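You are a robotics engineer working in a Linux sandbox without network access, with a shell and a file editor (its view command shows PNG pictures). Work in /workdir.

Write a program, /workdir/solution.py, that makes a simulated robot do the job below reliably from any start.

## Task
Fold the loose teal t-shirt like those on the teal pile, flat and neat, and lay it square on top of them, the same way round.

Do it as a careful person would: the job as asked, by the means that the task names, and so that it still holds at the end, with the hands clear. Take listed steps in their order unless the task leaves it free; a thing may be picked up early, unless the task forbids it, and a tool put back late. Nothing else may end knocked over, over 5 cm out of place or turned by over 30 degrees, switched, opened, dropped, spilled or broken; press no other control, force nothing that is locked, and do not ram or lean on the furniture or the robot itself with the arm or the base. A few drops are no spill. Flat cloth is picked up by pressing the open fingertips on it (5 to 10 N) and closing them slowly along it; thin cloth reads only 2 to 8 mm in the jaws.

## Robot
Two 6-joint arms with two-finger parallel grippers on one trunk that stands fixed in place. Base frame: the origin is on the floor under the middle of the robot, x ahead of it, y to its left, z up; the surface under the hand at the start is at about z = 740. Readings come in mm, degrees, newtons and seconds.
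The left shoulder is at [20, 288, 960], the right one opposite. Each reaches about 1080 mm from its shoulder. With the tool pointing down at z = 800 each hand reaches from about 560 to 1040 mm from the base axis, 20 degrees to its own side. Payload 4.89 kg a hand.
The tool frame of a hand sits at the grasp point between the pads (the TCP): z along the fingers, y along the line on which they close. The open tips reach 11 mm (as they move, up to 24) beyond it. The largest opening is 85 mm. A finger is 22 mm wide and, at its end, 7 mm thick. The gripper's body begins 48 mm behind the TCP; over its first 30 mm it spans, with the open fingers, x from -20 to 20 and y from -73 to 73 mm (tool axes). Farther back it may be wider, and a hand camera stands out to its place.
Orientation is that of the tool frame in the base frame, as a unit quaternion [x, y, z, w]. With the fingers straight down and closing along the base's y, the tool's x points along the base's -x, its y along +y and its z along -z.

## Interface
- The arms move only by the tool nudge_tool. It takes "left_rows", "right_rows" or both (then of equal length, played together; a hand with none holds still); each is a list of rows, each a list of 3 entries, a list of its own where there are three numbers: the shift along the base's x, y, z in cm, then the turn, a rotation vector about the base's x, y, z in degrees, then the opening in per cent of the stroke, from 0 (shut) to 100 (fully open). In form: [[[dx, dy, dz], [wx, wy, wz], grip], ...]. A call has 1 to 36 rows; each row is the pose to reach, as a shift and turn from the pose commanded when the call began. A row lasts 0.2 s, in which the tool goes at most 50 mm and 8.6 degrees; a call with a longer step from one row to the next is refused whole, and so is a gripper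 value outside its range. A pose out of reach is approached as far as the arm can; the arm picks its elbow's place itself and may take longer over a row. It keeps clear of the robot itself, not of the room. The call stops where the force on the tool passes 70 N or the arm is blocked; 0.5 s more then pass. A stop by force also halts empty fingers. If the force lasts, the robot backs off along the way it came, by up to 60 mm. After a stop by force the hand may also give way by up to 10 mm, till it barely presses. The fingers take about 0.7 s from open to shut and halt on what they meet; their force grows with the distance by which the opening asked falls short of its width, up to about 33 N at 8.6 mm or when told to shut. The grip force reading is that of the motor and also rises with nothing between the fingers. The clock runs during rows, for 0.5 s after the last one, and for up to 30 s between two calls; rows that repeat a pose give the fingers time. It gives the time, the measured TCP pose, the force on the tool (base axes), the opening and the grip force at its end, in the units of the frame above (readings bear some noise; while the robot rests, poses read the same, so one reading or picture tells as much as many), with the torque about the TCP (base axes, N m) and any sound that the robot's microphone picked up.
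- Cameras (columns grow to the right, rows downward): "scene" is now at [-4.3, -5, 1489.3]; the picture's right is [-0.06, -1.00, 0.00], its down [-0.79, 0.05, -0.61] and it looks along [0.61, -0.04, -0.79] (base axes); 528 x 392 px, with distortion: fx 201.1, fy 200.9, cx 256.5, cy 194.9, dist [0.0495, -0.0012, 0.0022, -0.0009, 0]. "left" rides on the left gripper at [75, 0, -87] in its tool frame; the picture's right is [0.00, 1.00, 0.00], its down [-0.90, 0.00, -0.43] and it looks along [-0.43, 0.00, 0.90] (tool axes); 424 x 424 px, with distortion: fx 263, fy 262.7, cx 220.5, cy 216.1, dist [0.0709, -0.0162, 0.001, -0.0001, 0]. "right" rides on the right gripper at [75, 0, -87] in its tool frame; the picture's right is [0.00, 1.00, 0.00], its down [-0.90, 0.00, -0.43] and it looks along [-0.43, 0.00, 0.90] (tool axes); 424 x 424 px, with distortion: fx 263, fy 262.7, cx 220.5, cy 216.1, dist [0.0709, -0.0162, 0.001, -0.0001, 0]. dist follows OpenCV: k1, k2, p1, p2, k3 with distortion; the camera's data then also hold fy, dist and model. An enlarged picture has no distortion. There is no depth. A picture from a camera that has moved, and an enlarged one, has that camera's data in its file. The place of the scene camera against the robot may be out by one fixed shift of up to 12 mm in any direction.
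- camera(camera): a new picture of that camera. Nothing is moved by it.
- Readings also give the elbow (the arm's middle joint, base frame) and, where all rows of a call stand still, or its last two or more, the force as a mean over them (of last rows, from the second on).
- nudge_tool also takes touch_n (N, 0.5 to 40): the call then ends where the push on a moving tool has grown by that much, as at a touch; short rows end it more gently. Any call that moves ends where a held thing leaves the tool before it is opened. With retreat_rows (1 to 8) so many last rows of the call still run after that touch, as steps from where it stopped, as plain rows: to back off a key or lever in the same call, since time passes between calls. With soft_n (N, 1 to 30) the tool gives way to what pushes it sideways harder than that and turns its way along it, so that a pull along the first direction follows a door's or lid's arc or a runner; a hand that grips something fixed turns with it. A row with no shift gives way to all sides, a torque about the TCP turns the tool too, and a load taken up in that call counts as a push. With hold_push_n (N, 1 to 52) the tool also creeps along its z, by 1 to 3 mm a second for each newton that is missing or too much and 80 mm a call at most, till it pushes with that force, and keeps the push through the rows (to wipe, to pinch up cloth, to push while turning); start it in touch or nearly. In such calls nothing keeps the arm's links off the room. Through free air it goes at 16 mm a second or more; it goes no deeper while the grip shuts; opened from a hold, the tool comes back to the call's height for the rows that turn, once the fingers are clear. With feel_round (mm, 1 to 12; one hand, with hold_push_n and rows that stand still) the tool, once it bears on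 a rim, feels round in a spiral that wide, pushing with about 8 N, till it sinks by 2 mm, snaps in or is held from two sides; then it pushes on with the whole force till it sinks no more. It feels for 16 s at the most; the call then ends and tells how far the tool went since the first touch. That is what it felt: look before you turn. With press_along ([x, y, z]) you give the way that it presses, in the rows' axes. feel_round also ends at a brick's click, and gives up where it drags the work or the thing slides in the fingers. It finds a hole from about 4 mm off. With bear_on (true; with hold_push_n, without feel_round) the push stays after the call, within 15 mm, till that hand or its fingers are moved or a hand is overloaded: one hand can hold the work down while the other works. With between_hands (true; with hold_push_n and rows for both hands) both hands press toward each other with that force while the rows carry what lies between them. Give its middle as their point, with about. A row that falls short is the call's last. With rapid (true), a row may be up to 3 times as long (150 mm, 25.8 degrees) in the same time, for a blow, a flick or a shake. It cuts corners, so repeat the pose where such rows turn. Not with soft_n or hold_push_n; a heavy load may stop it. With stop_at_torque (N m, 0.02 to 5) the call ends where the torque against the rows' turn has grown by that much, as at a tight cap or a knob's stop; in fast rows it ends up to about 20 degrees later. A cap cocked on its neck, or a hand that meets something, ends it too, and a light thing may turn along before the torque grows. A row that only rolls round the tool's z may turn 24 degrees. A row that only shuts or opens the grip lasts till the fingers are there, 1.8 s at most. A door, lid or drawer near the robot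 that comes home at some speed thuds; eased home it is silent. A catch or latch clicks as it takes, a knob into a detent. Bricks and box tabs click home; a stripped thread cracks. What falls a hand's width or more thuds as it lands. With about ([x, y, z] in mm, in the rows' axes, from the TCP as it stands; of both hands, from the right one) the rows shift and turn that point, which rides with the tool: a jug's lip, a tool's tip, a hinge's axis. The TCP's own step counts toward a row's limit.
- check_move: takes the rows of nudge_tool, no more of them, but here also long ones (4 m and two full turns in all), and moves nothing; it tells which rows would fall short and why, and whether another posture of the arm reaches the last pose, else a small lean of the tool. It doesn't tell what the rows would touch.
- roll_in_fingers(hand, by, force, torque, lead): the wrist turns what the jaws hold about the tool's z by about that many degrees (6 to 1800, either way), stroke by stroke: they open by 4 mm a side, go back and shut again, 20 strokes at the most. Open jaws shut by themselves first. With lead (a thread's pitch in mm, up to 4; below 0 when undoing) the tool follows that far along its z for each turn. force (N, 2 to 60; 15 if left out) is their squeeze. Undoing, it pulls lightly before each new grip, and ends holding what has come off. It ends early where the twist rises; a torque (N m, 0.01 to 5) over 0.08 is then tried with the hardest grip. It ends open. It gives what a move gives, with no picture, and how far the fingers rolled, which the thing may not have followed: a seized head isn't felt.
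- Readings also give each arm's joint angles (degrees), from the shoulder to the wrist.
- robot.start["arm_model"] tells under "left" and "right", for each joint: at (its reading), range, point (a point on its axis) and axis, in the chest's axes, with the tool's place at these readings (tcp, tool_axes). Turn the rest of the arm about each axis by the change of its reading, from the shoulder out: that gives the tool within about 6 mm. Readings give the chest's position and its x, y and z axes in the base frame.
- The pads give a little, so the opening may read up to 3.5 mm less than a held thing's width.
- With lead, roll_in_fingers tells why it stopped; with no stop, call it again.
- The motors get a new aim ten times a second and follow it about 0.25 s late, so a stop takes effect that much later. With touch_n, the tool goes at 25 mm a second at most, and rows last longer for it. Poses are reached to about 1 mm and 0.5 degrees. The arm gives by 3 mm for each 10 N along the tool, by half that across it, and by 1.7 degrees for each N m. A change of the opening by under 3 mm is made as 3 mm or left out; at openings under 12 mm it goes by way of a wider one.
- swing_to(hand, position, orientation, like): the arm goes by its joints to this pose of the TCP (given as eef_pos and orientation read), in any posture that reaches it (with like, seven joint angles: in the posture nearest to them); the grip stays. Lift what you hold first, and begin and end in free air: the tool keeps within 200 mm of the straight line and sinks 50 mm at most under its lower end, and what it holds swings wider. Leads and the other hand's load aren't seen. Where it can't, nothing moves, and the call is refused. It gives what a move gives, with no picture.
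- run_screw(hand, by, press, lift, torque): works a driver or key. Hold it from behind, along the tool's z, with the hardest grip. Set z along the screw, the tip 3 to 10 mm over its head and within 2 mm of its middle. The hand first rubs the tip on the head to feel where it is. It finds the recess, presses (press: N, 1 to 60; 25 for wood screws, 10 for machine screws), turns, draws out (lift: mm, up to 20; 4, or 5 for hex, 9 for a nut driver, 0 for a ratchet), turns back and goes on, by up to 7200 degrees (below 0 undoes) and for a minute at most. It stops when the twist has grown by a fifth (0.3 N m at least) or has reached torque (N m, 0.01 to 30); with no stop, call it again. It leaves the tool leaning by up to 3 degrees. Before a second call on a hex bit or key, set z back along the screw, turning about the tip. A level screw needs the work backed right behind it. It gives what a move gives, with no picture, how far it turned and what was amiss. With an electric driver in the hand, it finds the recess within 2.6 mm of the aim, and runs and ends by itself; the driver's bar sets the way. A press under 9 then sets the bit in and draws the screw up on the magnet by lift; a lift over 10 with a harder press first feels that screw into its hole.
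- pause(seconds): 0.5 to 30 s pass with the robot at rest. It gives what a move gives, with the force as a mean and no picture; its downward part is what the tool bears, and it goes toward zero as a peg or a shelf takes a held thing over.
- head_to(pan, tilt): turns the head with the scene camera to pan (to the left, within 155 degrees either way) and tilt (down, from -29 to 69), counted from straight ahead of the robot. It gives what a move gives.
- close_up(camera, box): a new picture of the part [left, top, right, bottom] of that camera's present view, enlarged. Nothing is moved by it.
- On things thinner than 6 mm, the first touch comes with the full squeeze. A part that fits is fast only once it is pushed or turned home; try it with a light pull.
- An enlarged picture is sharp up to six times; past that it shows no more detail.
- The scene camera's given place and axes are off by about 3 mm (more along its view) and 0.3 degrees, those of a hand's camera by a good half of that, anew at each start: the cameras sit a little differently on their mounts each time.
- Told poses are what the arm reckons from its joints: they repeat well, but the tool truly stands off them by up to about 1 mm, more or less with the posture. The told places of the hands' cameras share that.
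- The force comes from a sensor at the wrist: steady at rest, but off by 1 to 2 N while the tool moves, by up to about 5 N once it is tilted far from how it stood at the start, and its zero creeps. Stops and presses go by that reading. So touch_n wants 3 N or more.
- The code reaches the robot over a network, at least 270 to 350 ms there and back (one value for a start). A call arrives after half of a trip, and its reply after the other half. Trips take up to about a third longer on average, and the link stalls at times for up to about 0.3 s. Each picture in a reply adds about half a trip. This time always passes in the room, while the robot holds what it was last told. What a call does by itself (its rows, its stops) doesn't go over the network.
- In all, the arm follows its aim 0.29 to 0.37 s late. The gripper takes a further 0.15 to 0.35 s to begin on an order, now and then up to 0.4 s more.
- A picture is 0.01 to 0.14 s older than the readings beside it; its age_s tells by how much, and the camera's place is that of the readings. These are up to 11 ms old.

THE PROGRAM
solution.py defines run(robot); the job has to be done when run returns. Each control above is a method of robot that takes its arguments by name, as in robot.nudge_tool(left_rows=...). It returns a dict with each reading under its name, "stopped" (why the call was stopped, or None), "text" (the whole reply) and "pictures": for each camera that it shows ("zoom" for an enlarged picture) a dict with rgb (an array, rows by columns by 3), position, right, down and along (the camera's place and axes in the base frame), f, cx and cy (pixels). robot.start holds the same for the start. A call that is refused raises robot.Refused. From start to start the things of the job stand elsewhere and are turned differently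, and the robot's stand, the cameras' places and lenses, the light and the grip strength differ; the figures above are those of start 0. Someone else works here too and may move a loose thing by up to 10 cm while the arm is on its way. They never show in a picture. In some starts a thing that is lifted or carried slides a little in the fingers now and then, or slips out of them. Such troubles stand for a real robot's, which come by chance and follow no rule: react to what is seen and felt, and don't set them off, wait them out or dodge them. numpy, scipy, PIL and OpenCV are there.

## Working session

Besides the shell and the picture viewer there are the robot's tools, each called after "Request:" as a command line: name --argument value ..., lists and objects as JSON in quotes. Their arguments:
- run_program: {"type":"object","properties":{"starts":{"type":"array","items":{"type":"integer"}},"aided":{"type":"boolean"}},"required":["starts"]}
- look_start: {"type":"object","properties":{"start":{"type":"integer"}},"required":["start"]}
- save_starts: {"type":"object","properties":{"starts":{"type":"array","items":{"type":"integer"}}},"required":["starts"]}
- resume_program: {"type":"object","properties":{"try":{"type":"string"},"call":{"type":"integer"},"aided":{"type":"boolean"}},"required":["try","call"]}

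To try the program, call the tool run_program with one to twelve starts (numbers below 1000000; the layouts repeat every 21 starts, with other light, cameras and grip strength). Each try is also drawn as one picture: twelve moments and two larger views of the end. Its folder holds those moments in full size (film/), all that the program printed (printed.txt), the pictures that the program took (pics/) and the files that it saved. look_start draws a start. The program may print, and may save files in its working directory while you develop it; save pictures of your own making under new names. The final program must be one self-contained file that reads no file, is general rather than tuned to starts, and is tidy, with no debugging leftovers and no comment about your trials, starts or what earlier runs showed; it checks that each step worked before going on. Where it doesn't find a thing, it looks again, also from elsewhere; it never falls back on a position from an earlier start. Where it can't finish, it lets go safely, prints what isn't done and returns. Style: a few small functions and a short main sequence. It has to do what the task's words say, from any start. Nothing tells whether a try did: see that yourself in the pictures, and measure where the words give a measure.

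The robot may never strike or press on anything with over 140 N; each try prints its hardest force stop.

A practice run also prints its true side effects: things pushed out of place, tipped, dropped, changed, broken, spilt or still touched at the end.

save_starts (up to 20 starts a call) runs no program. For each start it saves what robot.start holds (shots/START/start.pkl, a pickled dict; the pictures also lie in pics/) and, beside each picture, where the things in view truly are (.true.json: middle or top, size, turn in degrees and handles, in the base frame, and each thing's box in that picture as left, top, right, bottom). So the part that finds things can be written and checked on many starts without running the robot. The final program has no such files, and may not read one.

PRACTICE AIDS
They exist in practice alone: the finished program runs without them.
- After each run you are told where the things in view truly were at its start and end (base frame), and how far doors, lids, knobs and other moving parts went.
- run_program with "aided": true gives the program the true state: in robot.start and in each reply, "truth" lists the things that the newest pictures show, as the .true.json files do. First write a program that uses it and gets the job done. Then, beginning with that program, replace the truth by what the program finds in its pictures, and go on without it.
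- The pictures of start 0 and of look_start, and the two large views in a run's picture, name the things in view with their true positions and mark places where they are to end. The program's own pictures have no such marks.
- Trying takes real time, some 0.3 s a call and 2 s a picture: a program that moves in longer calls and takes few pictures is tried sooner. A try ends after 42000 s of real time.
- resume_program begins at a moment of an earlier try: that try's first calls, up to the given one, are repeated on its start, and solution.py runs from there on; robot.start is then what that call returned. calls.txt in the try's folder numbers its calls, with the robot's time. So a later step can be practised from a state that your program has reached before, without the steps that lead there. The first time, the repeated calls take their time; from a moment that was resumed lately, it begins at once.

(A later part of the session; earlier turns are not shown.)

```bash
cd /workdir; sed -n 1,480p dev/core.py
```

```text
"""Unfold the loose t-shirt, fold it like those on the pile and lay it on top of them.

Lengths are in mm and angles in degrees, in the robot's base frame. A hand's pose is the
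vector [x, y, z, lean toward x, lean toward y, yaw, opening].
"""
from collections import namedtuple

import cv2
import numpy as np
from scipy import ndimage
from scipy.spatial import cKDTree
from scipy.spatial.transform import Rotation

SIDE = {"left": 1, "right": -1}
OTHER = {"left": "right", "right": "left"}
DOWN = Rotation.from_quat([0, 1, 0, 0])
STROKE = 85.0
TABLE_Z = 740.0
PILE_Z = TABLE_Z + 37
CELL = 2.5

# The shirt's pattern: (along, across), along counted from the collar toward the hem.
LENGTH, HALF_BODY = 700.0, 232.0
CUFF = np.array([190.0, 365.0])
HALF_OUTLINE = np.array([[16, 0], [12, 45], [0, 77], [18, 91], [69, 210], CUFF, [309, 283], [289, 240], [LENGTH, HALF_BODY]])
OUTLINE = np.vstack([HALF_OUTLINE, HALF_OUTLINE[:0:-1] * [1, -1]])
FOLDED_LENGTH, FOLDED_WIDTH = 362.0, 286.0
FOLD = FOLDED_WIDTH / 2
SHOULDER_HOLD = np.array([56.0, FOLD])
CORNER_HOLD = np.array([LENGTH - 45, HALF_BODY - 25])

Table = namedtuple("Table", "near far right left")


class Trouble(Exception):
    """A step did not work."""


def trace(*what, **data):
    pass


# ---------------------------------------------------------------- plane geometry

def unit(angle):
    return np.array([np.cos(np.radians(angle)), np.sin(np.radians(angle))])


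def bearing(vector):
    return np.degrees(np.arctan2(vector[1], vector[0]))


def wrap(angle, period=360):
    return (angle + period / 2) % period - period / 2


def box(start, end, width):
    return np.array([[start, -width / 2], [end, -width / 2], [end, width / 2], [start, width / 2]])


class Frame(namedtuple("Frame", "origin angle")):
    """A place and direction on the table."""

    @property
    def axes(self):
        return np.array([unit(self.angle), unit(self.angle + 90)])

    def world(self, points):
        return np.asarray(points) @ self.axes + self.origin

    def local(self, points):
        return (np.asarray(points) - self.origin) @ self.axes.T


# ---------------------------------------------------------------- arm model

def pose(xy, z, lean=(0, 0), yaw=0, opening=0):
    return np.array([xy[0], xy[1], z, lean[0], lean[1], yaw, opening], float)


def rotation(poses):
    zero = np.zeros_like(poses[..., 0])
    lean = Rotation.from_rotvec(np.stack([poses[..., 4], -poses[..., 3], zero], -1), degrees=True)
    return lean * Rotation.from_rotvec(np.stack([zero, zero, poses[..., 5]], -1), degrees=True) * DOWN


def shoulder(hand):
    return np.array([60.0, 420.0 * SIDE[hand], 960.0])


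def arm_shape(hand, poses):
    """For each pose: whether the joints reach it, and spheres (middles, radii) that cover the arm."""
    side, base, up = SIDE[hand], shoulder(hand), np.array([0, 0, 1.0])
    tcp, gap = poses[:, :3], poses[:, 6:] / 2
    tx, ty, tz = np.moveaxis(rotation(poses).as_matrix(), -1, 0)
    wrist = tcp - 242 * tz
    out = wrist - base
    radius = np.hypot(out[:, 0], out[:, 1])
    heading = np.arctan2(out[:, 1], out[:, 0]) + side * np.arcsin(131 / np.maximum(radius, 131))
    ahead = np.stack([np.cos(heading), np.sin(heading), 0 * heading], -1)
    inward = side * np.cross(ahead, up)
    link = side * np.cross(inward, tz)
    bend = np.linalg.norm(link, axis=1)
    link /= np.maximum(bend, 1e-6)[:, None]
    forward, rise = ((out - 100 * link) * ahead).sum(1), (out - 100 * link)[:, 2]
    span = np.hypot(forward, rise)
    pitch = np.arctan2(forward, rise) - np.arccos(np.clip((span ** 2 + 425 ** 2 - 392 ** 2) / (850 * span), -1, 1))
    elbow = base + 425 * (np.sin(pitch)[:, None] * ahead + np.cos(pitch)[:, None] * up)
    roll = np.degrees(np.arctan2(-(ty * link).sum(1), -(tx * link).sum(1)))
    unwound = abs(roll - poses[:, 5] + np.degrees(heading)) < 120
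    reached = (radius > 190) & (span > 170) & (span < 800) & (bend > 0.35) & (abs(roll) < 168) & unwound
    knuckle = wrist - 100 * link
    parts = [(base - 100 * up + 0 * tcp, base + 10 * up, 70, 3), (base + 60 * inward, base + 165 * inward, 74, 3),
             (base + 138 * inward, elbow + 138 * inward, 58, 11), (elbow, elbow + 165 * inward, 74, 4),
             (elbow, knuckle - 127 * inward, 48, 11), (knuckle - 145 * inward, knuckle, 50, 5),
             (knuckle - 25 * link, wrist, 50, 4), (wrist - 28 * tz, tcp - 90 * tz, 47, 6),
             (tcp - 97 * tz + 45 * tx, tcp - 100 * tz + 81 * tx, 24, 2)]
    for finger in (ty, -ty):
        parts += [(tcp - 70 * tz + (40 + 0.35 * gap) * finger, tcp - 38 * tz + (16 + gap) * finger, 21, 3),
                  (tcp - 20 * tz + (6 + gap) * finger, tcp + (8 - gap / 4) * tz + (4 + gap) * finger, 14, 3)]
    middles = [a + (b - a) * t for a, b, _, count in parts for t in np.linspace(0, 1, count)]
    return reached, np.stack(middles, 1), np.array([r for _, _, r, count in parts for _ in range(count)], float)


def least_gap(middles, radii, others, other_radii):
    square = (middles ** 2).sum(-1)[:, :, None] + (others ** 2).sum(-1)[:, None] - 2 * middles @ others.transpose(0, 2, 1)
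    return (np.sqrt(np.maximum(square, 0)) - radii[:, None] - other_radii).min((1, 2))


def allowed(hand, poses, table):
    """Which poses the arm reaches while clear of the table and of what stands around it."""
    reached, middles, radii = arm_shape(hand, poses)
    x, y, z = np.moveaxis(middles, -1, 0)
    over_table = (x + radii > table.near) & (radii > 22) & (radii < 60)
    hits = over_table & (z - radii < TABLE_Z + 18)
    hits |= over_table & (y + radii > table.left + 110) & (z - radii < np.where(x > table.near + 380, 1060, 810))
    hits |= (y - radii < table.right + 12) | (x + radii > table.far + 25)
    hits |= np.hypot(x + 30, y) < radii + 110
    return reached & ~hits.any(1) & (least_gap(middles[:, :12], radii[:12], middles[:, 32:], radii[32:]) > 0)


def arm_gap(hand, poses, other_pose):
    """For each pose, the free distance to the other arm."""
    return least_gap(*arm_shape(hand, poses)[1:], *arm_shape(OTHER[hand], other_pose[None])[1:])


LEANS = np.array([tilt * unit(way) for tilt in range(6, 98, 6) for way in range(0, 360, 20)])


def leaned(hand, wanted, table, other_pose=None, leans=LEANS):
    """The pose with the least extra lean at which the arm can stand there, or None."""
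    for extra in (np.zeros((1, 2)), leans[:72], leans[72:]):
        if not len(extra):
            break
        poses = np.tile(wanted, (len(extra), 1))
        poses[:, 3:5] += extra
        poses = poses[allowed(hand, poses, table)]
        if len(poses) and other_pose is not None:
            poses = poses[arm_gap(hand, poses, other_pose) > 25]
        if len(poses):
            return poses[0]
    return None


def tip_reach(opening):
    """How far the fingertips stand beyond the TCP."""
    return 24 - 57 * (1 - np.sqrt(1 - (max(opening / 2 - 5, 0) / 57) ** 2))


# ---------------------------------------------------------------- robot

class Rig:
    """The robot, moved by absolute poses."""

    def __init__(self, robot):
        self.robot = robot
        self.readings = dict(robot.start)
        self.table = None
        self.holding = set()
        self.poses = {hand: pose((0, 0), 0, opening=self.width(hand)) for hand in SIDE}
        self.note(robot.start)

    def width(self, hand):
        return self.readings[hand + "_gripper_width"]

    def note(self, reply):
        self.readings.update(reply)
        for hand, old in self.poses.items():
            turn = Rotation.from_quat(self.readings[hand + "_orientation"])
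            along = turn.apply([0, 0, 1])
            lean = np.degrees(np.arccos(np.clip(-along[2], -1, 1))) * unit(bearing(along))
            place = self.readings[hand + "_eef_pos"]
            new = pose(place, place[2], lean, old[5], old[6])
            new[5] -= (rotation(new).inv() * turn).as_rotvec(degrees=True)[2]
            self.poses[hand] = new

    def shifted(self, hand, by=(0, 0, 0), opening=None):
        new = self.poses[hand].copy()
        new[:3] += by
        new[6] = new[6] if opening is None else opening
        return new

    def plan(self, legs, speed):
        """Rows of poses along straight legs, leaning the tools where the arms need it."""
        rows, now = [], dict(self.poses)
        for leg in legs:
            start, goal = dict(now), {**now, **leg}
            for hand in leg:
                goal[hand] = self.fitted(hand, goal[hand], None)
            pieces = int(max(np.linalg.norm((goal[h] - start[h])[:3]) for h in leg) // 160) + 1
            for piece in range(1, pieces + 1):
                stop = {h: start[h] + (goal[h] - start[h]) * piece / pieces for h in SIDE}
                for hand in leg:
                    stop[hand] = self.fitted(hand, stop[hand], stop[OTHER[hand]])
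                steps = max(max(np.linalg.norm((stop[h] - now[h])[:3]) / (0.2 * speed),
                                np.linalg.norm((stop[h] - now[h])[3:6]) / 8,
                                np.degrees((rotation(stop[h]) * rotation(now[h]).inv()).magnitude()) / 7.5, 1) for h in leg)
                steps = int(np.ceil(steps))
                rows += [{h: now[h] + (stop[h] - now[h]) * i / steps for h in SIDE} for i in range(1, steps + 1)]
                now = stop
        return rows

    def fitted(self, hand, wanted, other_pose):
        found = leaned(hand, wanted, self.table, other_pose)
        if found is None and other_pose is not None:
            found = leaned(hand, wanted, self.table)
        if found is None:
            raise Trouble(f"the {hand} hand cannot reach {wanted[:3].round()}")
        return found

    def play(self, rows, hands, **options):
        """Send rows of absolute poses to the arms."""
        while rows:
            batch, rows = rows[:36], rows[36:]
            arguments = {}
            for hand in hands:
                now, path = self.poses[hand], np.array([row[hand] for row in batch])
                turns = (rotation(path) * rotation(now).inv()).as_rotvec(degrees=True)
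                arguments[hand + "_rows"] = [[((p[:3] - now[:3]) / 10).tolist(), turn.tolist(),
                                              float(np.clip(100 * p[6] / STROKE, 0, 100))] for p, turn in zip(path, turns)]
            reply = self.robot.nudge_tool(**arguments, **options)
            for hand in hands:
                self.poses[hand] = batch[-1][hand]
            self.note(reply)
            trace("play", rig=self, reply=reply)
            self.check_hold()
            if not options and max(np.linalg.norm((self.poses[h] - batch[-1][h])[:3]) for h in hands) > 15:
                raise Trouble(f"a move was cut short ({reply['stopped'] or 'out of reach'})")

    def move(self, *legs, speed=235, rest=0, **options):
        """Go through legs, each a dict of goal poses by hand, and then rest for some rows."""
        rows = self.plan(legs, speed)
        self.play(rows + rows[-1:] * rest, [h for h in SIDE if any(h in leg for leg in legs)], **options)

    def check_hold(self):
        lost = {hand for hand in self.holding if self.width(hand) < 0.7}
        self.holding -= lost
        if lost:
            raise Trouble(f"no cloth in the {' and '.join(sorted(lost))} hand")

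    def shut(self, hands, press=None):
        """Close the fingers on cloth, pressing them on the table meanwhile if asked."""
        shares = (1, 0) if press else (0,)
        rows = [{h: self.shifted(h, opening=self.poses[h][6] * share) for h in hands} for share in shares]
        self.play(rows, hands, **({"hold_push_n": press, "press_along": [0, 0, -1]} if press else {}))
        self.holding |= {hand for hand in hands if self.width(hand) >= 0.7}
        return self.holding >= set(hands)

    def picture(self, camera):
        picture = self.robot.camera(camera=camera)["pictures"][camera]
        return Sight(picture, self.poses)


# ---------------------------------------------------------------- seeing

def project(picture, points):
    """Pixel columns and rows of points; far outside the picture for those behind the camera."""
    axes = np.array([picture["right"], picture["down"], picture["along"]], np.float32)
    x, y, depth = np.moveaxis((np.float32(points) - np.float32(picture["position"])) @ axes.T, -1, 0)
    x, y = x / np.maximum(depth, 1), y / np.maximum(depth, 1)
    k1, k2, p1, p2, _ = (float(k) for k in picture.get("dist", np.zeros(5)))
    r2 = np.minimum(x * x + y * y, 4)
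    scale = 1 + k1 * r2 + k2 * r2 * r2
    column = picture["f"] * (x * scale + 2 * p1 * x * y + p2 * (r2 + 2 * x * x)) + picture["cx"]
    row = picture.get("fy", picture["f"]) * (y * scale + p1 * (r2 + 2 * y * y) + 2 * p2 * x * y) + picture["cy"]
    return np.float32(np.where(depth > 1, column, -99)), np.float32(row)


def robot_mask(picture, poses):
    """The pixels that the arms may cover."""
    height, width = picture["rgb"].shape[:2]
    columns, rows = np.meshgrid(np.arange(1.5, width, 4), np.arange(1.5, height, 4))
    x, y = (columns - picture["cx"]) / picture["f"], (rows - picture["cy"]) / picture["f"]
    k1, k2 = picture.get("dist", np.zeros(5))[:2]
    scale = 1
    for _ in range(3):
        r2 = (x * x + y * y) / scale ** 2
        scale = 1 + k1 * r2 + k2 * r2 * r2
    rays = np.stack([x, y, scale], -1) @ np.array([picture["right"], picture["down"], picture["along"]])
    rays = np.float32(rays / np.linalg.norm(rays, axis=-1, keepdims=True))
    covered = np.zeros(x.shape, bool)
    for hand in SIDE:
        _, middles, radii = arm_shape(hand, poses[hand][None])
        offsets = middles[0] - picture["position"]
        square = (offsets ** 2).sum(1) - radii ** 2
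        outside = square > 500
        covered |= (rays @ np.float32(offsets[outside].T) > np.sqrt(square[outside])).any(-1)
    return cv2.resize(np.uint8(covered) * 255, (width, height)) > 40


class Sight:
    """A picture sorted into teal cloth (1), other things (-1) and what the arms hide (0)."""

    def __init__(self, picture, poses):
        self.picture = picture
        red, green, blue = cv2.split(np.log(cv2.GaussianBlur(np.float32(picture["rgb"]), (0, 0), 0.8) + 3))
        free = ~robot_mask(picture, poses)
        teal = (green - red - 0.8 * abs(blue - green - 0.03) > 0.2) & free
        teal = cv2.morphologyEx(np.uint8(teal), cv2.MORPH_OPEN, np.ones((3, 3), np.uint8))
        cloth = ndimage.binary_fill_holes(cv2.morphologyEx(teal, cv2.MORPH_CLOSE, np.ones((5, 5), np.uint8)))
        self.cloth = np.float32(np.where(cloth, 1, -1) * free)
        self.warmth = np.float32(np.where(free, red - blue, np.nan))
        self.orange = np.float32(cloth & free & (red - green > 0.5) & (red - blue > 0.9))
        self.cream = np.float32(cloth & free & (abs(red - green) < 0.2) & (green > np.median(green[teal > 0]) + 0.45)
                                if teal.any() else teal)

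    def at(self, layer, points):
        """The layer's values at a grid of points."""
        return cv2.remap(getattr(self, layer), *project(self.picture, points), cv2.INTER_LINEAR)


def grid(xs, ys, z):
    return np.stack(np.broadcast_arrays(np.float32(xs)[:, None], np.float32(ys)[None], np.float32(z)), -1)


def find_table(sight):
    """The rectangle along whose sides the wood's warm colour changes most."""
    xs, ys = np.arange(100, 1400, 5), np.arange(-1300, 900, 5)
    points = grid(xs, ys, TABLE_Z)
    warmth = np.where(sight.at("cloth", points) < -0.99, sight.at("warmth", points), np.nan)
    along_x = np.nan_to_num(np.clip(np.roll(warmth, 2, 0) - np.roll(warmth, -2, 0), -0.5, 0.5))
    along_y = np.nan_to_num(np.clip(np.roll(warmth, 2, 1) - np.roll(warmth, -2, 1), -0.5, 0.5))
    far, near, sides = along_x.cumsum(1), abs(ndimage.uniform_filter1d(along_x, 9, 1)).cumsum(1), along_y.cumsum(0)
    best = (0, None)
    for depth in range(140, 149, 2):
        ends = near[:-depth] + far[depth:]
        side = sides[depth:] - sides[:-depth]
        for width in range(238, 250, 2):
            score = ends[:, width:] - ends[:, :-width] + side[:, width:] - side[:, :-width] - 0.6 * width
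            i, j = np.unravel_index(score.argmax(), score.shape)
            if best[1] is None or score[i, j] > best[0]:
                best = (score[i, j], Table(xs[i], xs[i + depth], ys[j], ys[j + width]))
    trace("table", best)
    return best[1]


class Plan:
    """What some pictures show on a level plane over the table."""

    def __init__(self, sights, table, z, agree=False):
        self.corner = np.array([table.near - 100.0, table.right - 20.0])
        self.points = grid(np.arange(self.corner[0], table.far + 60, CELL),
                           np.arange(self.corner[1], table.left + 130, CELL), z)
        self.sights = sights
        votes = np.array([sight.at("cloth", self.points) for sight in sights])
        nearness = np.array([((self.points - np.float32(s.picture["position"])) ** 2).sum(-1) / 1e5 for s in sights]) ** -4
        self.weights = abs(votes) * nearness + 1e-12
        self.weights /= self.weights.sum(0)
        vote = (votes * self.weights).sum(0)
        self.bare = (votes < -0.3).any(0) if agree else vote < -0.05
        self.cloth = (vote > 0.05) & ~self.bare

    def spots(self, layer):
        """Where a colour of the print shows."""
        return sum(s.at(layer, self.points) * w for s, w in zip(self.sights, self.weights)) > 0.5

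    def places(self, mask):
        return np.argwhere(mask) * CELL + self.corner

    def inside(self, polygon, margin=0):
        cells = np.int32(np.round((np.asarray(polygon) - self.corner)[:, ::-1] / CELL))
        mask = cv2.fillPoly(np.zeros(self.cloth.shape, np.uint8), [cells], 1)
        if margin:
            cv2.polylines(mask, [cells], True, int(margin > 0), int(2 * abs(margin) / CELL))
        return mask > 0

    def leave_out(self, polygon, margin):
        """Forget the cloth within a polygon, and all but the largest piece outside it."""
        labels, count = ndimage.label(self.cloth & ~self.inside(polygon, margin))
        sizes = np.bincount(labels.ravel(), minlength=2)[1:]
        if sizes.max() * CELL ** 2 < 2500:
            raise Trouble("the loose shirt is not in sight")
        self.cloth = labels == sizes.argmax() + 1
        return self

    def rim(self):
        """Where the cloth is seen to end."""
        return self.cloth & ~ndimage.binary_erosion(self.cloth) & ndimage.binary_dilation(self.bare, iterations=2)

    def edge(self):
        return self.places(self.rim())

    def fit(self, outline, frame, scales=(60, 40, 25, 15, 10, 8), edge=None):
        """Move a frame till the outline, given in that frame, lies on the cloth's edge."""
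        samples, normals = [], []
        for a, b in zip(outline, np.roll(outline, -1, 0)):
            count = int(np.linalg.norm(b - a) // 3) + 1
            samples += list(np.linspace(a, b, count, endpoint=False))
            normals += [unit(bearing(b - a) + 90)] * count
        samples, normals, edge = np.array(samples), np.array(normals), self.edge() if edge is None else edge
        tree, middle = cKDTree(samples), samples.mean(0)
        for scale in np.repeat(scales, 3):
            seen = frame.local(edge)
            distance, nearest = tree.query(seen)
            normal, arm = normals[nearest], seen - middle
            slopes = np.c_[normal, (arm[:, 0] * normal[:, 1] - arm[:, 1] * normal[:, 0]) / 200]
            weighted = slopes.T / (1 + (distance / scale) ** 2) ** 2
            step = np.linalg.solve(weighted @ slopes + np.eye(3), weighted @ ((seen - samples[nearest]) * normal).sum(1))
            frame = Frame(frame.world(middle + step[:2]), frame.angle + np.degrees(step[2] / 200))
            frame = Frame(frame.world(-middle), frame.angle)
        return frame

    def misfit(self, polygon, margin):
        """The areas (cm2) of cloth well outside a polygon and of bare ground well inside it."""
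        return np.array([(self.cloth & ~self.inside(polygon, margin)).sum(),
                         (self.bare & self.inside(polygon, -margin)).sum()]) * CELL ** 2 / 100


HALF_FOLDED = np.array([[153, 0], [155, 45], [168, 72], [152, 90], [146, 138], [-179, 138]])
FOLDED = np.vstack([HALF_FOLDED, HALF_FOLDED[:0:-1] * [1, -1]])


def find_prints(plan):
    """A frame for each print that shows whole: at the orange field's middle, pointing to the collar."""
    labels, count = ndimage.label(ndimage.binary_closing(plan.spots("orange"), iterations=3))
    cream, found = plan.places(plan.spots("cream")), []
    for label in np.flatnonzero(np.bincount(labels.ravel())[1:] * CELL ** 2 > 3500) + 1:
        field = plan.places(ndimage.binary_fill_holes(labels == label))
        middle = field.mean(0)
        up = np.linalg.eigh(np.cov(field.T))[1][:, 0]
        around = cream[np.linalg.norm(cream - middle, axis=1) < 140] - middle
        found.append(Frame(middle, bearing(up if (around @ up).sum() < 0 else -up)))
    return found


def find_pile(plan):
    """The pile's frame (at its middle, pointing to the collar), or None."""
    best = (0.5, None)
    for guess in find_prints(plan):
        frame = plan.fit(FOLDED, Frame(guess.world([15, 0]), guess.angle), (20, 12, 8, 5))
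        band = plan.inside(frame.world(FOLDED), 14) & ~plan.inside(frame.world(FOLDED), -14)
        share = (band & plan.rim()).sum() * CELL / (2 * FOLDED_LENGTH + 2 * FOLDED_WIDTH)
        trace("pile", guess, frame, share)
        if share > best[0]:
            best = (share, frame)
    return best[1]


def corner_near(plan, point, inset):
    """Where to pinch the cloth's corner at a point, and the bearing from the corner into the cloth."""
    cloth = plan.places(plan.cloth)
    inward = bearing(cloth[np.linalg.norm(cloth - point, axis=1) < 50].mean(0) - point)
    return point + inset * unit(inward), inward


def find_tip(plan):
    """The point of a heap that sticks out most on the side facing the robot."""
    depth = ndimage.distance_transform_edt(plan.cloth) * CELL
    beyond = ndimage.distance_transform_edt(depth < min(32, depth.max() * 0.9)) * CELL
    places = plan.places(plan.cloth)
    score = beyond[plan.cloth] - 0.4 * places[:, 0]
    best = (score > score.max() - 8) & (np.linalg.norm(places - places[score.argmax()], axis=1) < 40)
    return places[best].mean(0)


def find_lowest(sights, top):
    """Where to take the lowest corner of the cloth that hangs from a point."""
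    offsets, heights = np.arange(-150, 151, 5), np.arange(PILE_Z + 20, top[2] - 250, 5)
    points = np.array([grid(top[0] + offsets, top[1] + offsets, z) for z in heights])
    votes = np.array([sight.at("cloth", points.reshape(len(heights), -1, 3)) for sight in sights])
```

```bash
cd /workdir; sed -n 480,930p dev/core.py
```

```text
    votes = np.array([sight.at("cloth", points.reshape(len(heights), -1, 3)) for sight in sights])
    solid = ((votes > 0.3).sum(0) >= 2) & (votes > -0.3).all(0)
    labels, count = ndimage.label(solid.reshape(points.shape[:3]), np.ones((3, 3, 3)))
    if not count:
        raise Trouble("the hanging shirt is not in sight")
    cloth = points[labels == np.bincount(labels.ravel())[1:].argmax() + 1]
    lowest = cloth[cloth[:, 2] < cloth[:, 2].min() + 6].mean(0)
    around = cloth[np.linalg.norm(cloth - lowest, axis=1) < 25].mean(0)
    return np.array([*(lowest[:2] + around[:2]) / 2, lowest[2] + 20], float)


def upright_view(sight, layer, poses):
    """A layer on the upright plane through both hands: 5 mm a cell, downward and from the left hand to the right."""
    left, right = poses["left"][:3], poses["right"][:3]
    line = np.linspace(left, right, int(np.linalg.norm(right - left) / 5))
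    drop = np.arange(0, min(left[2], right[2]) - TABLE_Z, 5)
    return sight.at(layer, line - drop[:, None, None] * [0, 0, 1])


# ---------------------------------------------------------------- basic acts

def viewpoint(hand, target, z=1200):
    """A pose from which the hand's camera looks down at a place on the table."""
    base = shoulder(hand)[:2]
    out = np.asarray(target) - [50, 0] - base
    xy = base + unit(bearing(out)) * np.clip(np.linalg.norm(out), 360, 690 + 0.5 * (1200 - z))
    lean = np.degrees(np.arctan((target - xy + [75, 0]) / (z + 87 - TABLE_Z))) - [12, 0]
    return pose(xy, z, lean, 0, STROKE)


def look(rig, targets, z=1200, first=()):
    """Pictures from the given hands, each brought over its target."""
    rig.move(*first, {hand: viewpoint(hand, target, z) for hand, target in targets.items()})
    return [rig.picture(hand) for hand in targets]


def pinch_pose(rig, hand, xy, yaw, opening, surface=TABLE_Z + 3, slack=30, other_pose=None):
    """The most upright pose with both fingertips on a place, closing across the given yaw, and its cost."""
    options = [(abs(tilt) + 0.6 * abs(turn) + 0.05 * abs(wrap(yaw + turn + flip)), tilt, wrap(yaw + turn + flip))
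               for tilt in range(-48, 49, 6) for turn in range(-slack, slack + 1, 10) for flip in (0, 180)]
    costs, tilts, yaws = np.array(sorted(options)).T
    reach, sines, cosines = tip_reach(opening), np.sin(np.radians(tilts)), np.cos(np.radians(tilts))
    ways = unit(yaws).T
    poses = np.c_[xy - ways * (reach * sines)[:, None], surface + reach * cosines + 11 * abs(sines),
                  ways * tilts[:, None], yaws, np.full(len(yaws), opening)]
    good = allowed(hand, poses, rig.table) & allowed(hand, poses + [0, 0, 70, 0, 0, 0, 0], rig.table)
    if other_pose is not None:
        good &= arm_gap(hand, poses, other_pose) > 25
    if not good.any():
        raise Trouble(f"the {hand} hand cannot pinch at {np.round(xy)}")
    return poses[good.argmax()]


def raised(poses, by, opening=None):
    return {hand: np.r_[p[:2], p[2] + by, p[3:6], p[6] if opening is None else opening] for hand, p in poses.items()}


def pinch(rig, poses, above=60, press=7):
    """Press the open fingertips on the cloth and close them; tell whether all the hands caught some."""
    rig.move(raised(poses, above), raised(poses, 14), raised(poses, 1))
    if rig.shut(list(poses), press):
        return True
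    rig.holding -= set(poses)
    rig.move(raised(poses, 4), raised(poses, 60))
    return False


def let_go(rig, hands, opening=28):
    """Open the hands; gives the leg that takes them back and up."""
    rig.holding -= set(hands)
    rig.move({hand: rig.shifted(hand, opening=opening) for hand in hands})
    return {hand: rig.shifted(hand, rotation(rig.poses[hand]).apply([0, 0, -50]) + [0, 0, 25]) for hand in hands}


# ---------------------------------------------------------------- opening the shirt out

def free_middle(table, pile):
    """The y nearest to the robot's middle about which the shirt's length finds room beside the pile."""
    border = pile.world(FOLDED)[:, 1].max() + 25
    return min(max(0, border + LENGTH / 2), table.left + 50 - LENGTH / 2)


def survey(rig):
    """Look the table over with both hands; gives the pictures and the pile's frame."""
    table = rig.table
    for shift in (0, -110, 110):
        x = (table.near + table.far) / 2 + shift
        sights = look(rig, {"left": (x, table.left - 380), "right": (x, table.right + 340 + shift / 2)}, 1230)
        pile = find_pile(Plan(sights, table, PILE_Z))
        if pile:
            return sights, pile
    raise Trouble("the pile is not in sight")


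def take_tip(rig, hand, sights, pile):
    """Pinch the part of the loose shirt that sticks out most."""
    plan = Plan(sights, rig.table, TABLE_Z + 15, agree=True).leave_out(pile.world(FOLDED), 20)
    tip = find_tip(plan)
    aside = {OTHER[hand]: pose((430, 400 * SIDE[OTHER[hand]]), 1150, opening=STROKE)}
    for attempt in range(4):
        rig.move({**aside, hand: viewpoint(hand, tip + [30, 0], 1000)})
        plan = Plan([rig.picture(hand)], rig.table, TABLE_Z + 8).leave_out(pile.world(FOLDED), 20)
        expected, tip = tip, find_tip(plan)
        trace("tip", expected, tip, plan=plan, marks=[expected, tip])
        if np.linalg.norm(tip - expected) < 90:
            place, inward = corner_near(plan, tip, 5 + 6 * attempt)
            if pinch(rig, {hand: pinch_pose(rig, hand, place, inward, 50)}, above=130):
                return
    raise Trouble("the loose shirt could not be picked up")


def hanging_pose(rig, hand):
    """As high as the hand gets over a part of the table that both hands reach."""
    xy = np.array([np.clip(rig.table.near + 200, 600, 680), min(0, rig.table.left - 150)])
    out = xy - shoulder(hand)[:2]
    z = 1060 + np.sqrt(790 ** 2 - (np.sqrt(out @ out - 131 ** 2) - 242) ** 2)
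    heading = bearing(out) + 10 * SIDE[hand]
    return pose(xy, z, 90 * unit(heading), heading)


def take_lowest(rig, holder):
    """Let the shirt hang from one hand and take its lowest corner with the other."""
    hand, top = OTHER[holder], hanging_pose(rig, holder)
    side = SIDE[hand]
    heading = bearing(top[:2] - shoulder(hand)[:2]) - 12 * side

    def facing(point, distance, around=0):
        turned = heading - side * around / 2
        return pose(point[:2] - distance * unit(heading - side * around), point[2], 75 * unit(turned), turned, STROKE)

    corner = top[:3] + [*20 * unit(top[5]), -760]
    lift = {holder: rig.shifted(holder, (0, 0, max(0, 1000 - rig.poses[holder][2])))}
    for attempt in range(4):
        rig.move(*([] if attempt else [lift]), {holder: top, hand: facing(corner, 230, 42)}, rest=8)
        sights = [rig.picture("scene"), rig.picture(hand)]
        corner = find_lowest(sights, top)
        rig.move({hand: facing(corner, 130)})
        rough, corner = corner, find_lowest(sights + [rig.picture(hand)], top)
        trace("lowest", rough, corner, truth=True)
        rig.move({hand: facing(corner, 80)}, {hand: facing(corner, -2 - 12 * (attempt % 2))}, speed=160)
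        if rig.shut([hand]):
            trace("took", shoot=[hand], rig=rig, truth=True)
            return
        rig.move({hand: facing(corner, 0)}, {hand: facing(corner, 150)})
        top[5] += 35 * SIDE[holder]
    raise Trouble("the lowest corner of the shirt could not be taken")


def spread_poses(x, middle, span, z, tilt=30):
    return {hand: pose((x, middle + side * span / 2), z, tilt * unit(-50 * side), -50 * side) for hand, side in SIDE.items()}


def hem_hand_of(rig):
    """The hand at the hem, if the shirt hangs open between a hem corner and the opposite cuff."""
    cloth = upright_view(rig.picture("scene"), "cloth", rig.poses) > 0
    labels, count = ndimage.label(cloth)
    if not count:
        return None
    cloth = labels == np.bincount(labels.ravel())[1:].argmax() + 1
    depths = 5 * (cloth * np.arange(len(cloth))[:, None]).max(0)
    near_left, near_right = depths[14:30].mean(), depths[-30:-14].mean()
    trace("diagonal", depths[::8], cloth.sum() / 4, near_left, near_right, truth=True)
    if depths.max() < 400 or abs(near_left - near_right) < 50:
        return None
    return "left" if near_left < near_right else "right"


def hold_diagonally(rig, holder, middle):
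    """Pass the shirt from hand to hand till they hold a hem corner and the opposite cuff; gives the hand at the hem."""
    for _ in range(4):
        take_lowest(rig, holder)
        span = np.linalg.norm((rig.poses["left"] - rig.poses["right"])[:3])
        trace("span", span)
        if span > 660:
            rig.move(spread_poses(max(rig.table.near + 420, 700), min(middle / 2, rig.table.left + 50 - span / 2), span - 15, 1370), rest=3)
            hem_hand = hem_hand_of(rig)
            if hem_hand:
                return hem_hand
        top = hanging_pose(rig, OTHER[holder])
        level = spread_poses(top[0], top[1], 0.85 * span, 1370, 60)
        under = level[holder].copy()
        under[:3] = top[:3] + np.array([0, 0.45 * SIDE[holder], -0.75]) * span
        rig.move(level, {OTHER[holder]: top, holder: under})
        let_go(rig, [holder], STROKE)
        holder = OTHER[holder]
    raise Trouble("the shirt did not open out")


def take_shoulder(rig, hem_hand, pile):
    """Lay the hanging sleeve on the table and move the hand at the cuff over to its shoulder; gives the places held."""
    hand, side = OTHER[hem_hand], SIDE[hem_hand]
    x, y = rig.poses[hem_hand][:2]
    rig.move(raised(rig.poses, -90),
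             {hem_hand: pose((x - 380, y - 30 * side), 930, yaw=-50 * side),
              hand: pose((x - 380, rig.poses[hand][1] + 60 * side), 900, yaw=50 * side)})
    cuff = np.array([x - 10, y - 160 * side])
    first = [let_go(rig, [hand], STROKE)]
    for attempt in range(3):
        sights = look(rig, {hand: cuff - [90, 170 * side]}, 1100, first)
        plan = Plan(sights, rig.table, TABLE_Z + 4).leave_out(pile.world(FOLDED), 15)
        edge = plan.edge()
        edge = edge[edge[:, 0] > cuff[0] - 230]
        if len(edge) < 100:
            break
        cuff, first = edge[(edge @ unit(33 * side)).argmax()], []
        frame = Frame(Frame(cuff, 131 * side).world(-CUFF * [1, -side]), 131 * side)
        frame = plan.fit(OUTLINE, frame, edge=edge)
        place = frame.world((SHOULDER_HOLD + [4 * attempt, 0]) * [1, -side])
        trace("cuff", cuff - [x, y], frame, plan=plan, marks=[cuff, place], outline=frame.world(OUTLINE), truth=True)
        if pinch(rig, {hand: pinch_pose(rig, hand, place, frame.angle, 40, other_pose=rig.poses[hem_hand])}):
            return {hand: SHOULDER_HOLD, hem_hand: CORNER_HOLD}
    raise Trouble("the shoulder could not be taken")


# ---------------------------------------------------------------- folding

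def across_yaw(rig, hand):
    """The yaw nearest to the present one at which the jaws close along x."""
    return 90 * np.sign(rig.poses[hand][5] or 1)


def hang_by_side(rig, holds, x, middle):
    """Lift the shirt by a shoulder and the hem and pull it straight; gives the hands' poses."""
    hem_hand = max(holds, key=lambda hand: holds[hand][0])
    side = SIDE[hem_hand]
    slack = 8 + 0.5 * (holds[hem_hand][1] - FOLD)
    poses = {hand: pose((x, middle + side * (along - LENGTH / 2 - slack * (hand == hem_hand))),
                        TABLE_Z + 50 + CUFF[1] + across, yaw=across_yaw(rig, hand)) for hand, (along, across) in holds.items()}
    rig.move({hand: rig.shifted(hand, (0, 0, 1020 - rig.poses[hand][2])) for hand in SIDE}, poses)
    rig.move({hem_hand: rig.shifted(hem_hand, (0, side * (12 + 2 * slack), 0))}, speed=25, touch_n=3.5)
    poses[hem_hand][1] = rig.poses[hem_hand][1] - 4 * side
    trace("hanging", abs(poses["left"][1] - poses["right"][1]), shoot=["scene"], rig=rig, truth=True)
    return poses, side


def lay_out(rig, holds, middle):
    """Lay the shirt down toward the robot, with the held side folded on top; gives its frame."""
    fold_x = max(rig.table.near + 18, 350)
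    hanging, side = hang_by_side(rig, holds, fold_x + 300, middle)
    drop = CUFF[1] + FOLD

    def hands_at(out, height, lean=0):
        return {hand: pose((fold_x + out, p[1]), TABLE_Z + height + holds[hand][1] - FOLD, (lean, 0), p[5])
                for hand, p in hanging.items()}

    if TUCK and holds["left"][1] == holds["right"][1]:
        flap = CUFF[1] - FOLD
        rig.move(hands_at(flap + 60, drop + 45), rest=3)
        rig.move(hands_at(-10, FOLDED_WIDTH + 25), hands_at(50, FOLDED_WIDTH - 15), hands_at(FOLDED_WIDTH + 5, 40), speed=180)
    else:
        rig.move(hands_at(min(drop + 45, 1020 - fold_x), drop + 40), rest=3)
        last = {hand: pose((fold_x + 0.85 * (holds[hand][1] - FOLD), p[1]), TABLE_Z + 34, (25, 0), p[5]) for hand, p in hanging.items()}
        rig.move(hands_at(20, 45, 25), last, speed=200)
    frame = Frame(np.array([fold_x + FOLD, middle - side * LENGTH / 2]), 90 * side)
    trace("laid", frame, rig=rig, truth=True)
    return frame


def look_at_shirt(rig, frame, pile, first=(), farther=0):
    ends = sorted((frame.world([along, 0]) + [farther, 0] for along in (140, LENGTH - 140)), key=lambda p: -p[1])
    sights = look(rig, dict(zip(SIDE, ends)), first=first)
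    return Plan(sights, rig.table, TABLE_Z + 5).leave_out(pile.world(FOLDED), 12)


def pinch_places(rig, places, yaw, opening, surface=TABLE_Z + 2, slack=30):
    """Pinch a place with each hand; the hand that has to stretch more chooses its pose first."""
    poses = {}
    for hand in sorted(places, key=lambda h: -np.linalg.norm(places[h] - shoulder(h)[:2])):
        poses[hand] = pinch_pose(rig, hand, places[hand], yaw, opening, surface, slack, poses.get(OTHER[hand]))
    trace("pinch", poses)
    if not pinch(rig, poses):
        raise Trouble("a pinch caught no cloth")


def ends_of_line(plan, frame, across):
    """Where the cloth begins and ends along a line of the shirt's frame."""
    along, aside = frame.local(plan.places(plan.cloth)).T
    along = along[abs(aside - across) < 6]
    if not len(along):
        raise Trouble("the shirt does not lie as expected")
    return along.min(), along.max()


def by_side(frame, points):
    """Two points of the shirt's frame, each given to the hand on its side."""
    return dict(zip(SIDE, sorted(np.array(points), key=lambda p: -frame.world(p)[1])))


def take_fold_line(rig, plan, frame, sign):
    """Pinch both ends of one side's fold line; gives the places held."""
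    start, end = ends_of_line(plan, frame, sign * FOLD)
    points = by_side(frame, [(start + 15, sign * FOLD), (end - 14, sign * FOLD)])
    pinch_places(rig, {hand: frame.world(p) for hand, p in points.items()}, frame.angle, 40)
    return {hand: p * [1, sign] for hand, p in points.items()}


def turn_over(rig, line, landing):
    """Carry the pinched cloth over a fold line, whose frame points to the hands, and let it go at a height."""
    middles, ends = {}, {}
    for hand, start in rig.poses.items():
        out, aside = line.local((start[:3] + rotation(start).apply([0, 0, 20]))[:2])
        ends[hand] = rig.fitted(hand, pose(line.world([12 - out, aside]), landing, 40 * unit(line.angle), start[5]), None)
        middles[hand] = (start + ends[hand]) / 2 + [0, 0, 0.55 * out, 0, 0, 0, 0]
    rig.move(raised(rig.poses, 12), middles, raised(ends, 15), ends, speed=170)
    trace("flap", shoot=["scene"], rig=rig, truth=True)
    return let_go(rig, SIDE)


def lay_face_down(rig, holds, middle, pile):
    """Lay the shirt out, turning it over till it lies flat on its face; gives what is seen and its frame."""
    for _ in range(4):
        frame = lay_out(rig, holds, middle)
        if TUCK and holds["left"][1] == holds["right"][1]:
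            return None, frame
        far = np.sign(frame.axes[1, 0])
        plan = look_at_shirt(rig, frame, pile, [let_go(rig, SIDE)], 60)
        outline = np.c_[OUTLINE[:, 0], far * np.maximum(OUTLINE[:, 1], -FOLD)]
        edge = plan.edge()
        frame = plan.fit(outline, frame, edge=edge[far * frame.local(edge)[:, 1] > -90])
        shown = (plan.spots("orange") & plan.cloth).sum() * CELL ** 2 / 100
        misfit = plan.misfit(frame.world(outline), 20)
        trace("one side", frame, shown, misfit, plan=plan, outline=frame.world(outline), truth=True)
        if shown < 3 and misfit.sum() < 120:
            return plan, frame
        holds = take_fold_line(rig, plan, frame, far)
    raise Trouble("the shirt would not lie flat")


def fold_far_side(rig, plan, frame):
    far = np.sign(frame.axes[1, 0])
    edge = frame.local(plan.edge()) * [1, far]
    cuff, corner = edge[(edge @ unit(92)).argmax()], edge[(edge @ unit(45)).argmax()]
    points = by_side(frame, np.array([cuff + [0, -24], corner + [-14, -16]]) * [1, far])
    pinch_places(rig, {hand: frame.world(p) for hand, p in points.items()}, frame.angle, 40, slack=90)
    return turn_over(rig, Frame(frame.world([0, far * FOLD]), frame.angle + 90 * far), TABLE_Z + 40)


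def look_at_strip(rig, frame, pile, first):
    plan = look_at_shirt(rig, frame, pile, first)
    outline = np.clip(OUTLINE, [0, -FOLD], [LENGTH, FOLD])
    frame = plan.fit(outline, frame)
    trace("both sides", frame, plan.misfit(frame.world(outline), 15), plan=plan, outline=frame.world(outline), truth=True)
    return plan, frame


def edges_at(plan, frame, along, inset):
    """The two places a little inside the strip's edges: on the frame's left, then on its right."""
    right, left = ends_of_line(plan, Frame(frame.world([along, 0]), frame.angle + 90), 0)
    return frame.world([[along, min(left, FOLD + 10) - inset], [along, max(right, -FOLD - 10) + inset]])


def fold_in_half(rig, plan, frame):
    """Carry the hem over to the shoulders."""
    hem = min(ends_of_line(plan, frame, across)[1] for across in (-100, 100))
    corners = edges_at(plan, frame, hem - 20, 22)
    places = min((dict(zip(SIDE, order)) for order in (corners, corners[::-1])),
                 key=lambda places: max(np.linalg.norm(p - way * frame.axes[0] - shoulder(hand)[:2])
                                        for hand, p in places.items() for way in (0, 2 * (hem - 20 - FOLDED_LENGTH))))
    pinch_places(rig, places, frame.angle + 90, 50, TABLE_Z + 4, slack=90)
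    return turn_over(rig, Frame(frame.world([FOLDED_LENGTH, 0]), frame.angle), TABLE_Z + 48)


# ---------------------------------------------------------------- stacking

def look_at_both(rig, frame, pile, first):
    """A fresh look at the shirt and at the pile."""
    sights = look(rig, {"left": frame.world([FOLDED_LENGTH - 100, 0]), "right": pile.origin}, 1150, first)
    pile = find_pile(Plan(sights[1:], rig.table, PILE_Z)) or pile
    return Plan(sights[:1], rig.table, TABLE_Z + 10).leave_out(pile.world(FOLDED), 12), pile


def lift_by_fold(rig, plan, frame):
    """Take the folded shirt by the corners of its fold and let it hang; gives the bearing that its print faces."""
    fold = FOLDED_LENGTH + 5 if TUCK else min(ends_of_line(plan, frame, across)[1] for across in (-100, 100)) - 16
    facing = wrap(frame.angle + 180 * TUCK)
    places = edges_at(plan, frame, fold, 18)[::-1 if TUCK else 1]
    trace("packet", fold, plan=plan, marks=places, truth=True)
    pinch_places(rig, dict(zip(SIDE, places)), frame.angle + 90, 55, TABLE_Z + 6, slack=50)
    rig.move(raised(rig.poses, FOLDED_LENGTH + 55), speed=200)
    trace("lifted", shoot=["scene"], rig=rig, truth=True)
    return facing


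def within_reach(rig, poses):
    return all(leaned(hand, wanted, rig.table) is not None for hand, wanted in poses.items())


def lay_on_pile(rig, facing, pile):
    """Lay the hanging shirt down from the pile's collar end; where the left hand falls short, swing it in about that hand."""
    span = np.linalg.norm((rig.poses["left"] - rig.poses["right"])[:2])
    twists = {hand: rig.poses[hand][5] - facing for hand in SIDE}
    low, high, run = PILE_Z + 42, PILE_Z + FOLDED_LENGTH + 45, FOLDED_LENGTH + 35

    def hands_at(left, angle, z):
        places = {"left": left, "right": left + span * unit(angle - 90)}
        return {hand: pose(xy, z, yaw=within_roll(hand, xy, angle + twists[hand])) for hand, xy in places.items()}

    corner = pile.world([-FOLDED_LENGTH / 2, span / 2])
    while not within_reach(rig, hands_at(corner, pile.angle, low)):
        corner = corner + 5 * unit(pile.angle + 90)
    slant = next(a for a in pile.angle + np.arange(0, 180, 3) if within_reach(rig, hands_at(corner + run * unit(a), a, high)))
    start, top = rig.poses["left"][:2], corner + run * unit(slant)
    trace("stack", pile, pile.local(corner), span, slant - pile.angle)
    rig.move(*[hands_at(start + (top - start) * t, facing + (slant - facing) * t, high) for t in np.linspace(0.2, 1, 5)], speed=180, rest=5)
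    trace("over", shoot=["scene"], rig=rig, truth=True)
    rig.move(hands_at(corner + 35 * unit(slant), slant, low + 10), speed=160)
    trace("down", shoot=["scene"], rig=rig, truth=True)
    rig.move(*[hands_at(corner + 35 * t * unit(slant), pile.angle + (slant - pile.angle) * t, low) for t in np.linspace(0.8, 0, 5)], speed=100)
    trace("swung", shoot=["scene"], rig=rig, truth=True)
    return let_go(rig, SIDE)


def within_roll(hand, xy, yaw):
    """The nearest yaw that the wrist can take at a place."""
    heading = bearing(xy - shoulder(hand)[:2]) + 12 * SIDE[hand]
    return np.clip(yaw, heading - 155, heading + 155)


def inspect(rig, pile, first):
    sights = look(rig, {"left": (600, 250), "right": pile.origin}, 1120, first)
    plan = Plan(sights[1:], rig.table, PILE_Z + 12)
    trace("stacked", plan=plan, outline=pile.world(FOLDED), truth=True, shoot=["scene"], rig=rig)


FIRST, TUCK = "left", False


def run(robot):
    rig = Rig(robot)
    rig.table = find_table(Sight(robot.start["pictures"]["scene"], rig.poses))
    sights, pile = survey(rig)
    middle = free_middle(rig.table, pile)
    rig.note(robot.head_to(pan=float(bearing([700, middle / 2])), tilt=38))
    take_tip(rig, FIRST, sights, pile)
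    hem_hand = hold_diagonally(rig, FIRST, middle)
    holds = take_shoulder(rig, hem_hand, pile)
    plan, frame = lay_face_down(rig, holds, middle, pile)
    clear = [let_go(rig, SIDE) if TUCK else fold_far_side(rig, plan, frame)]
    plan, frame = look_at_strip(rig, frame, pile, clear)
    trace("state", keep=dict(table=rig.table, pile=pile, frame=frame))
    if not TUCK:
        plan, pile = look_at_both(rig, frame, pile, [fold_in_half(rig, plan, frame)])
    facing = lift_by_fold(rig, plan, frame)
    inspect(rig, pile, [lay_on_pile(rig, facing, pile)])
```

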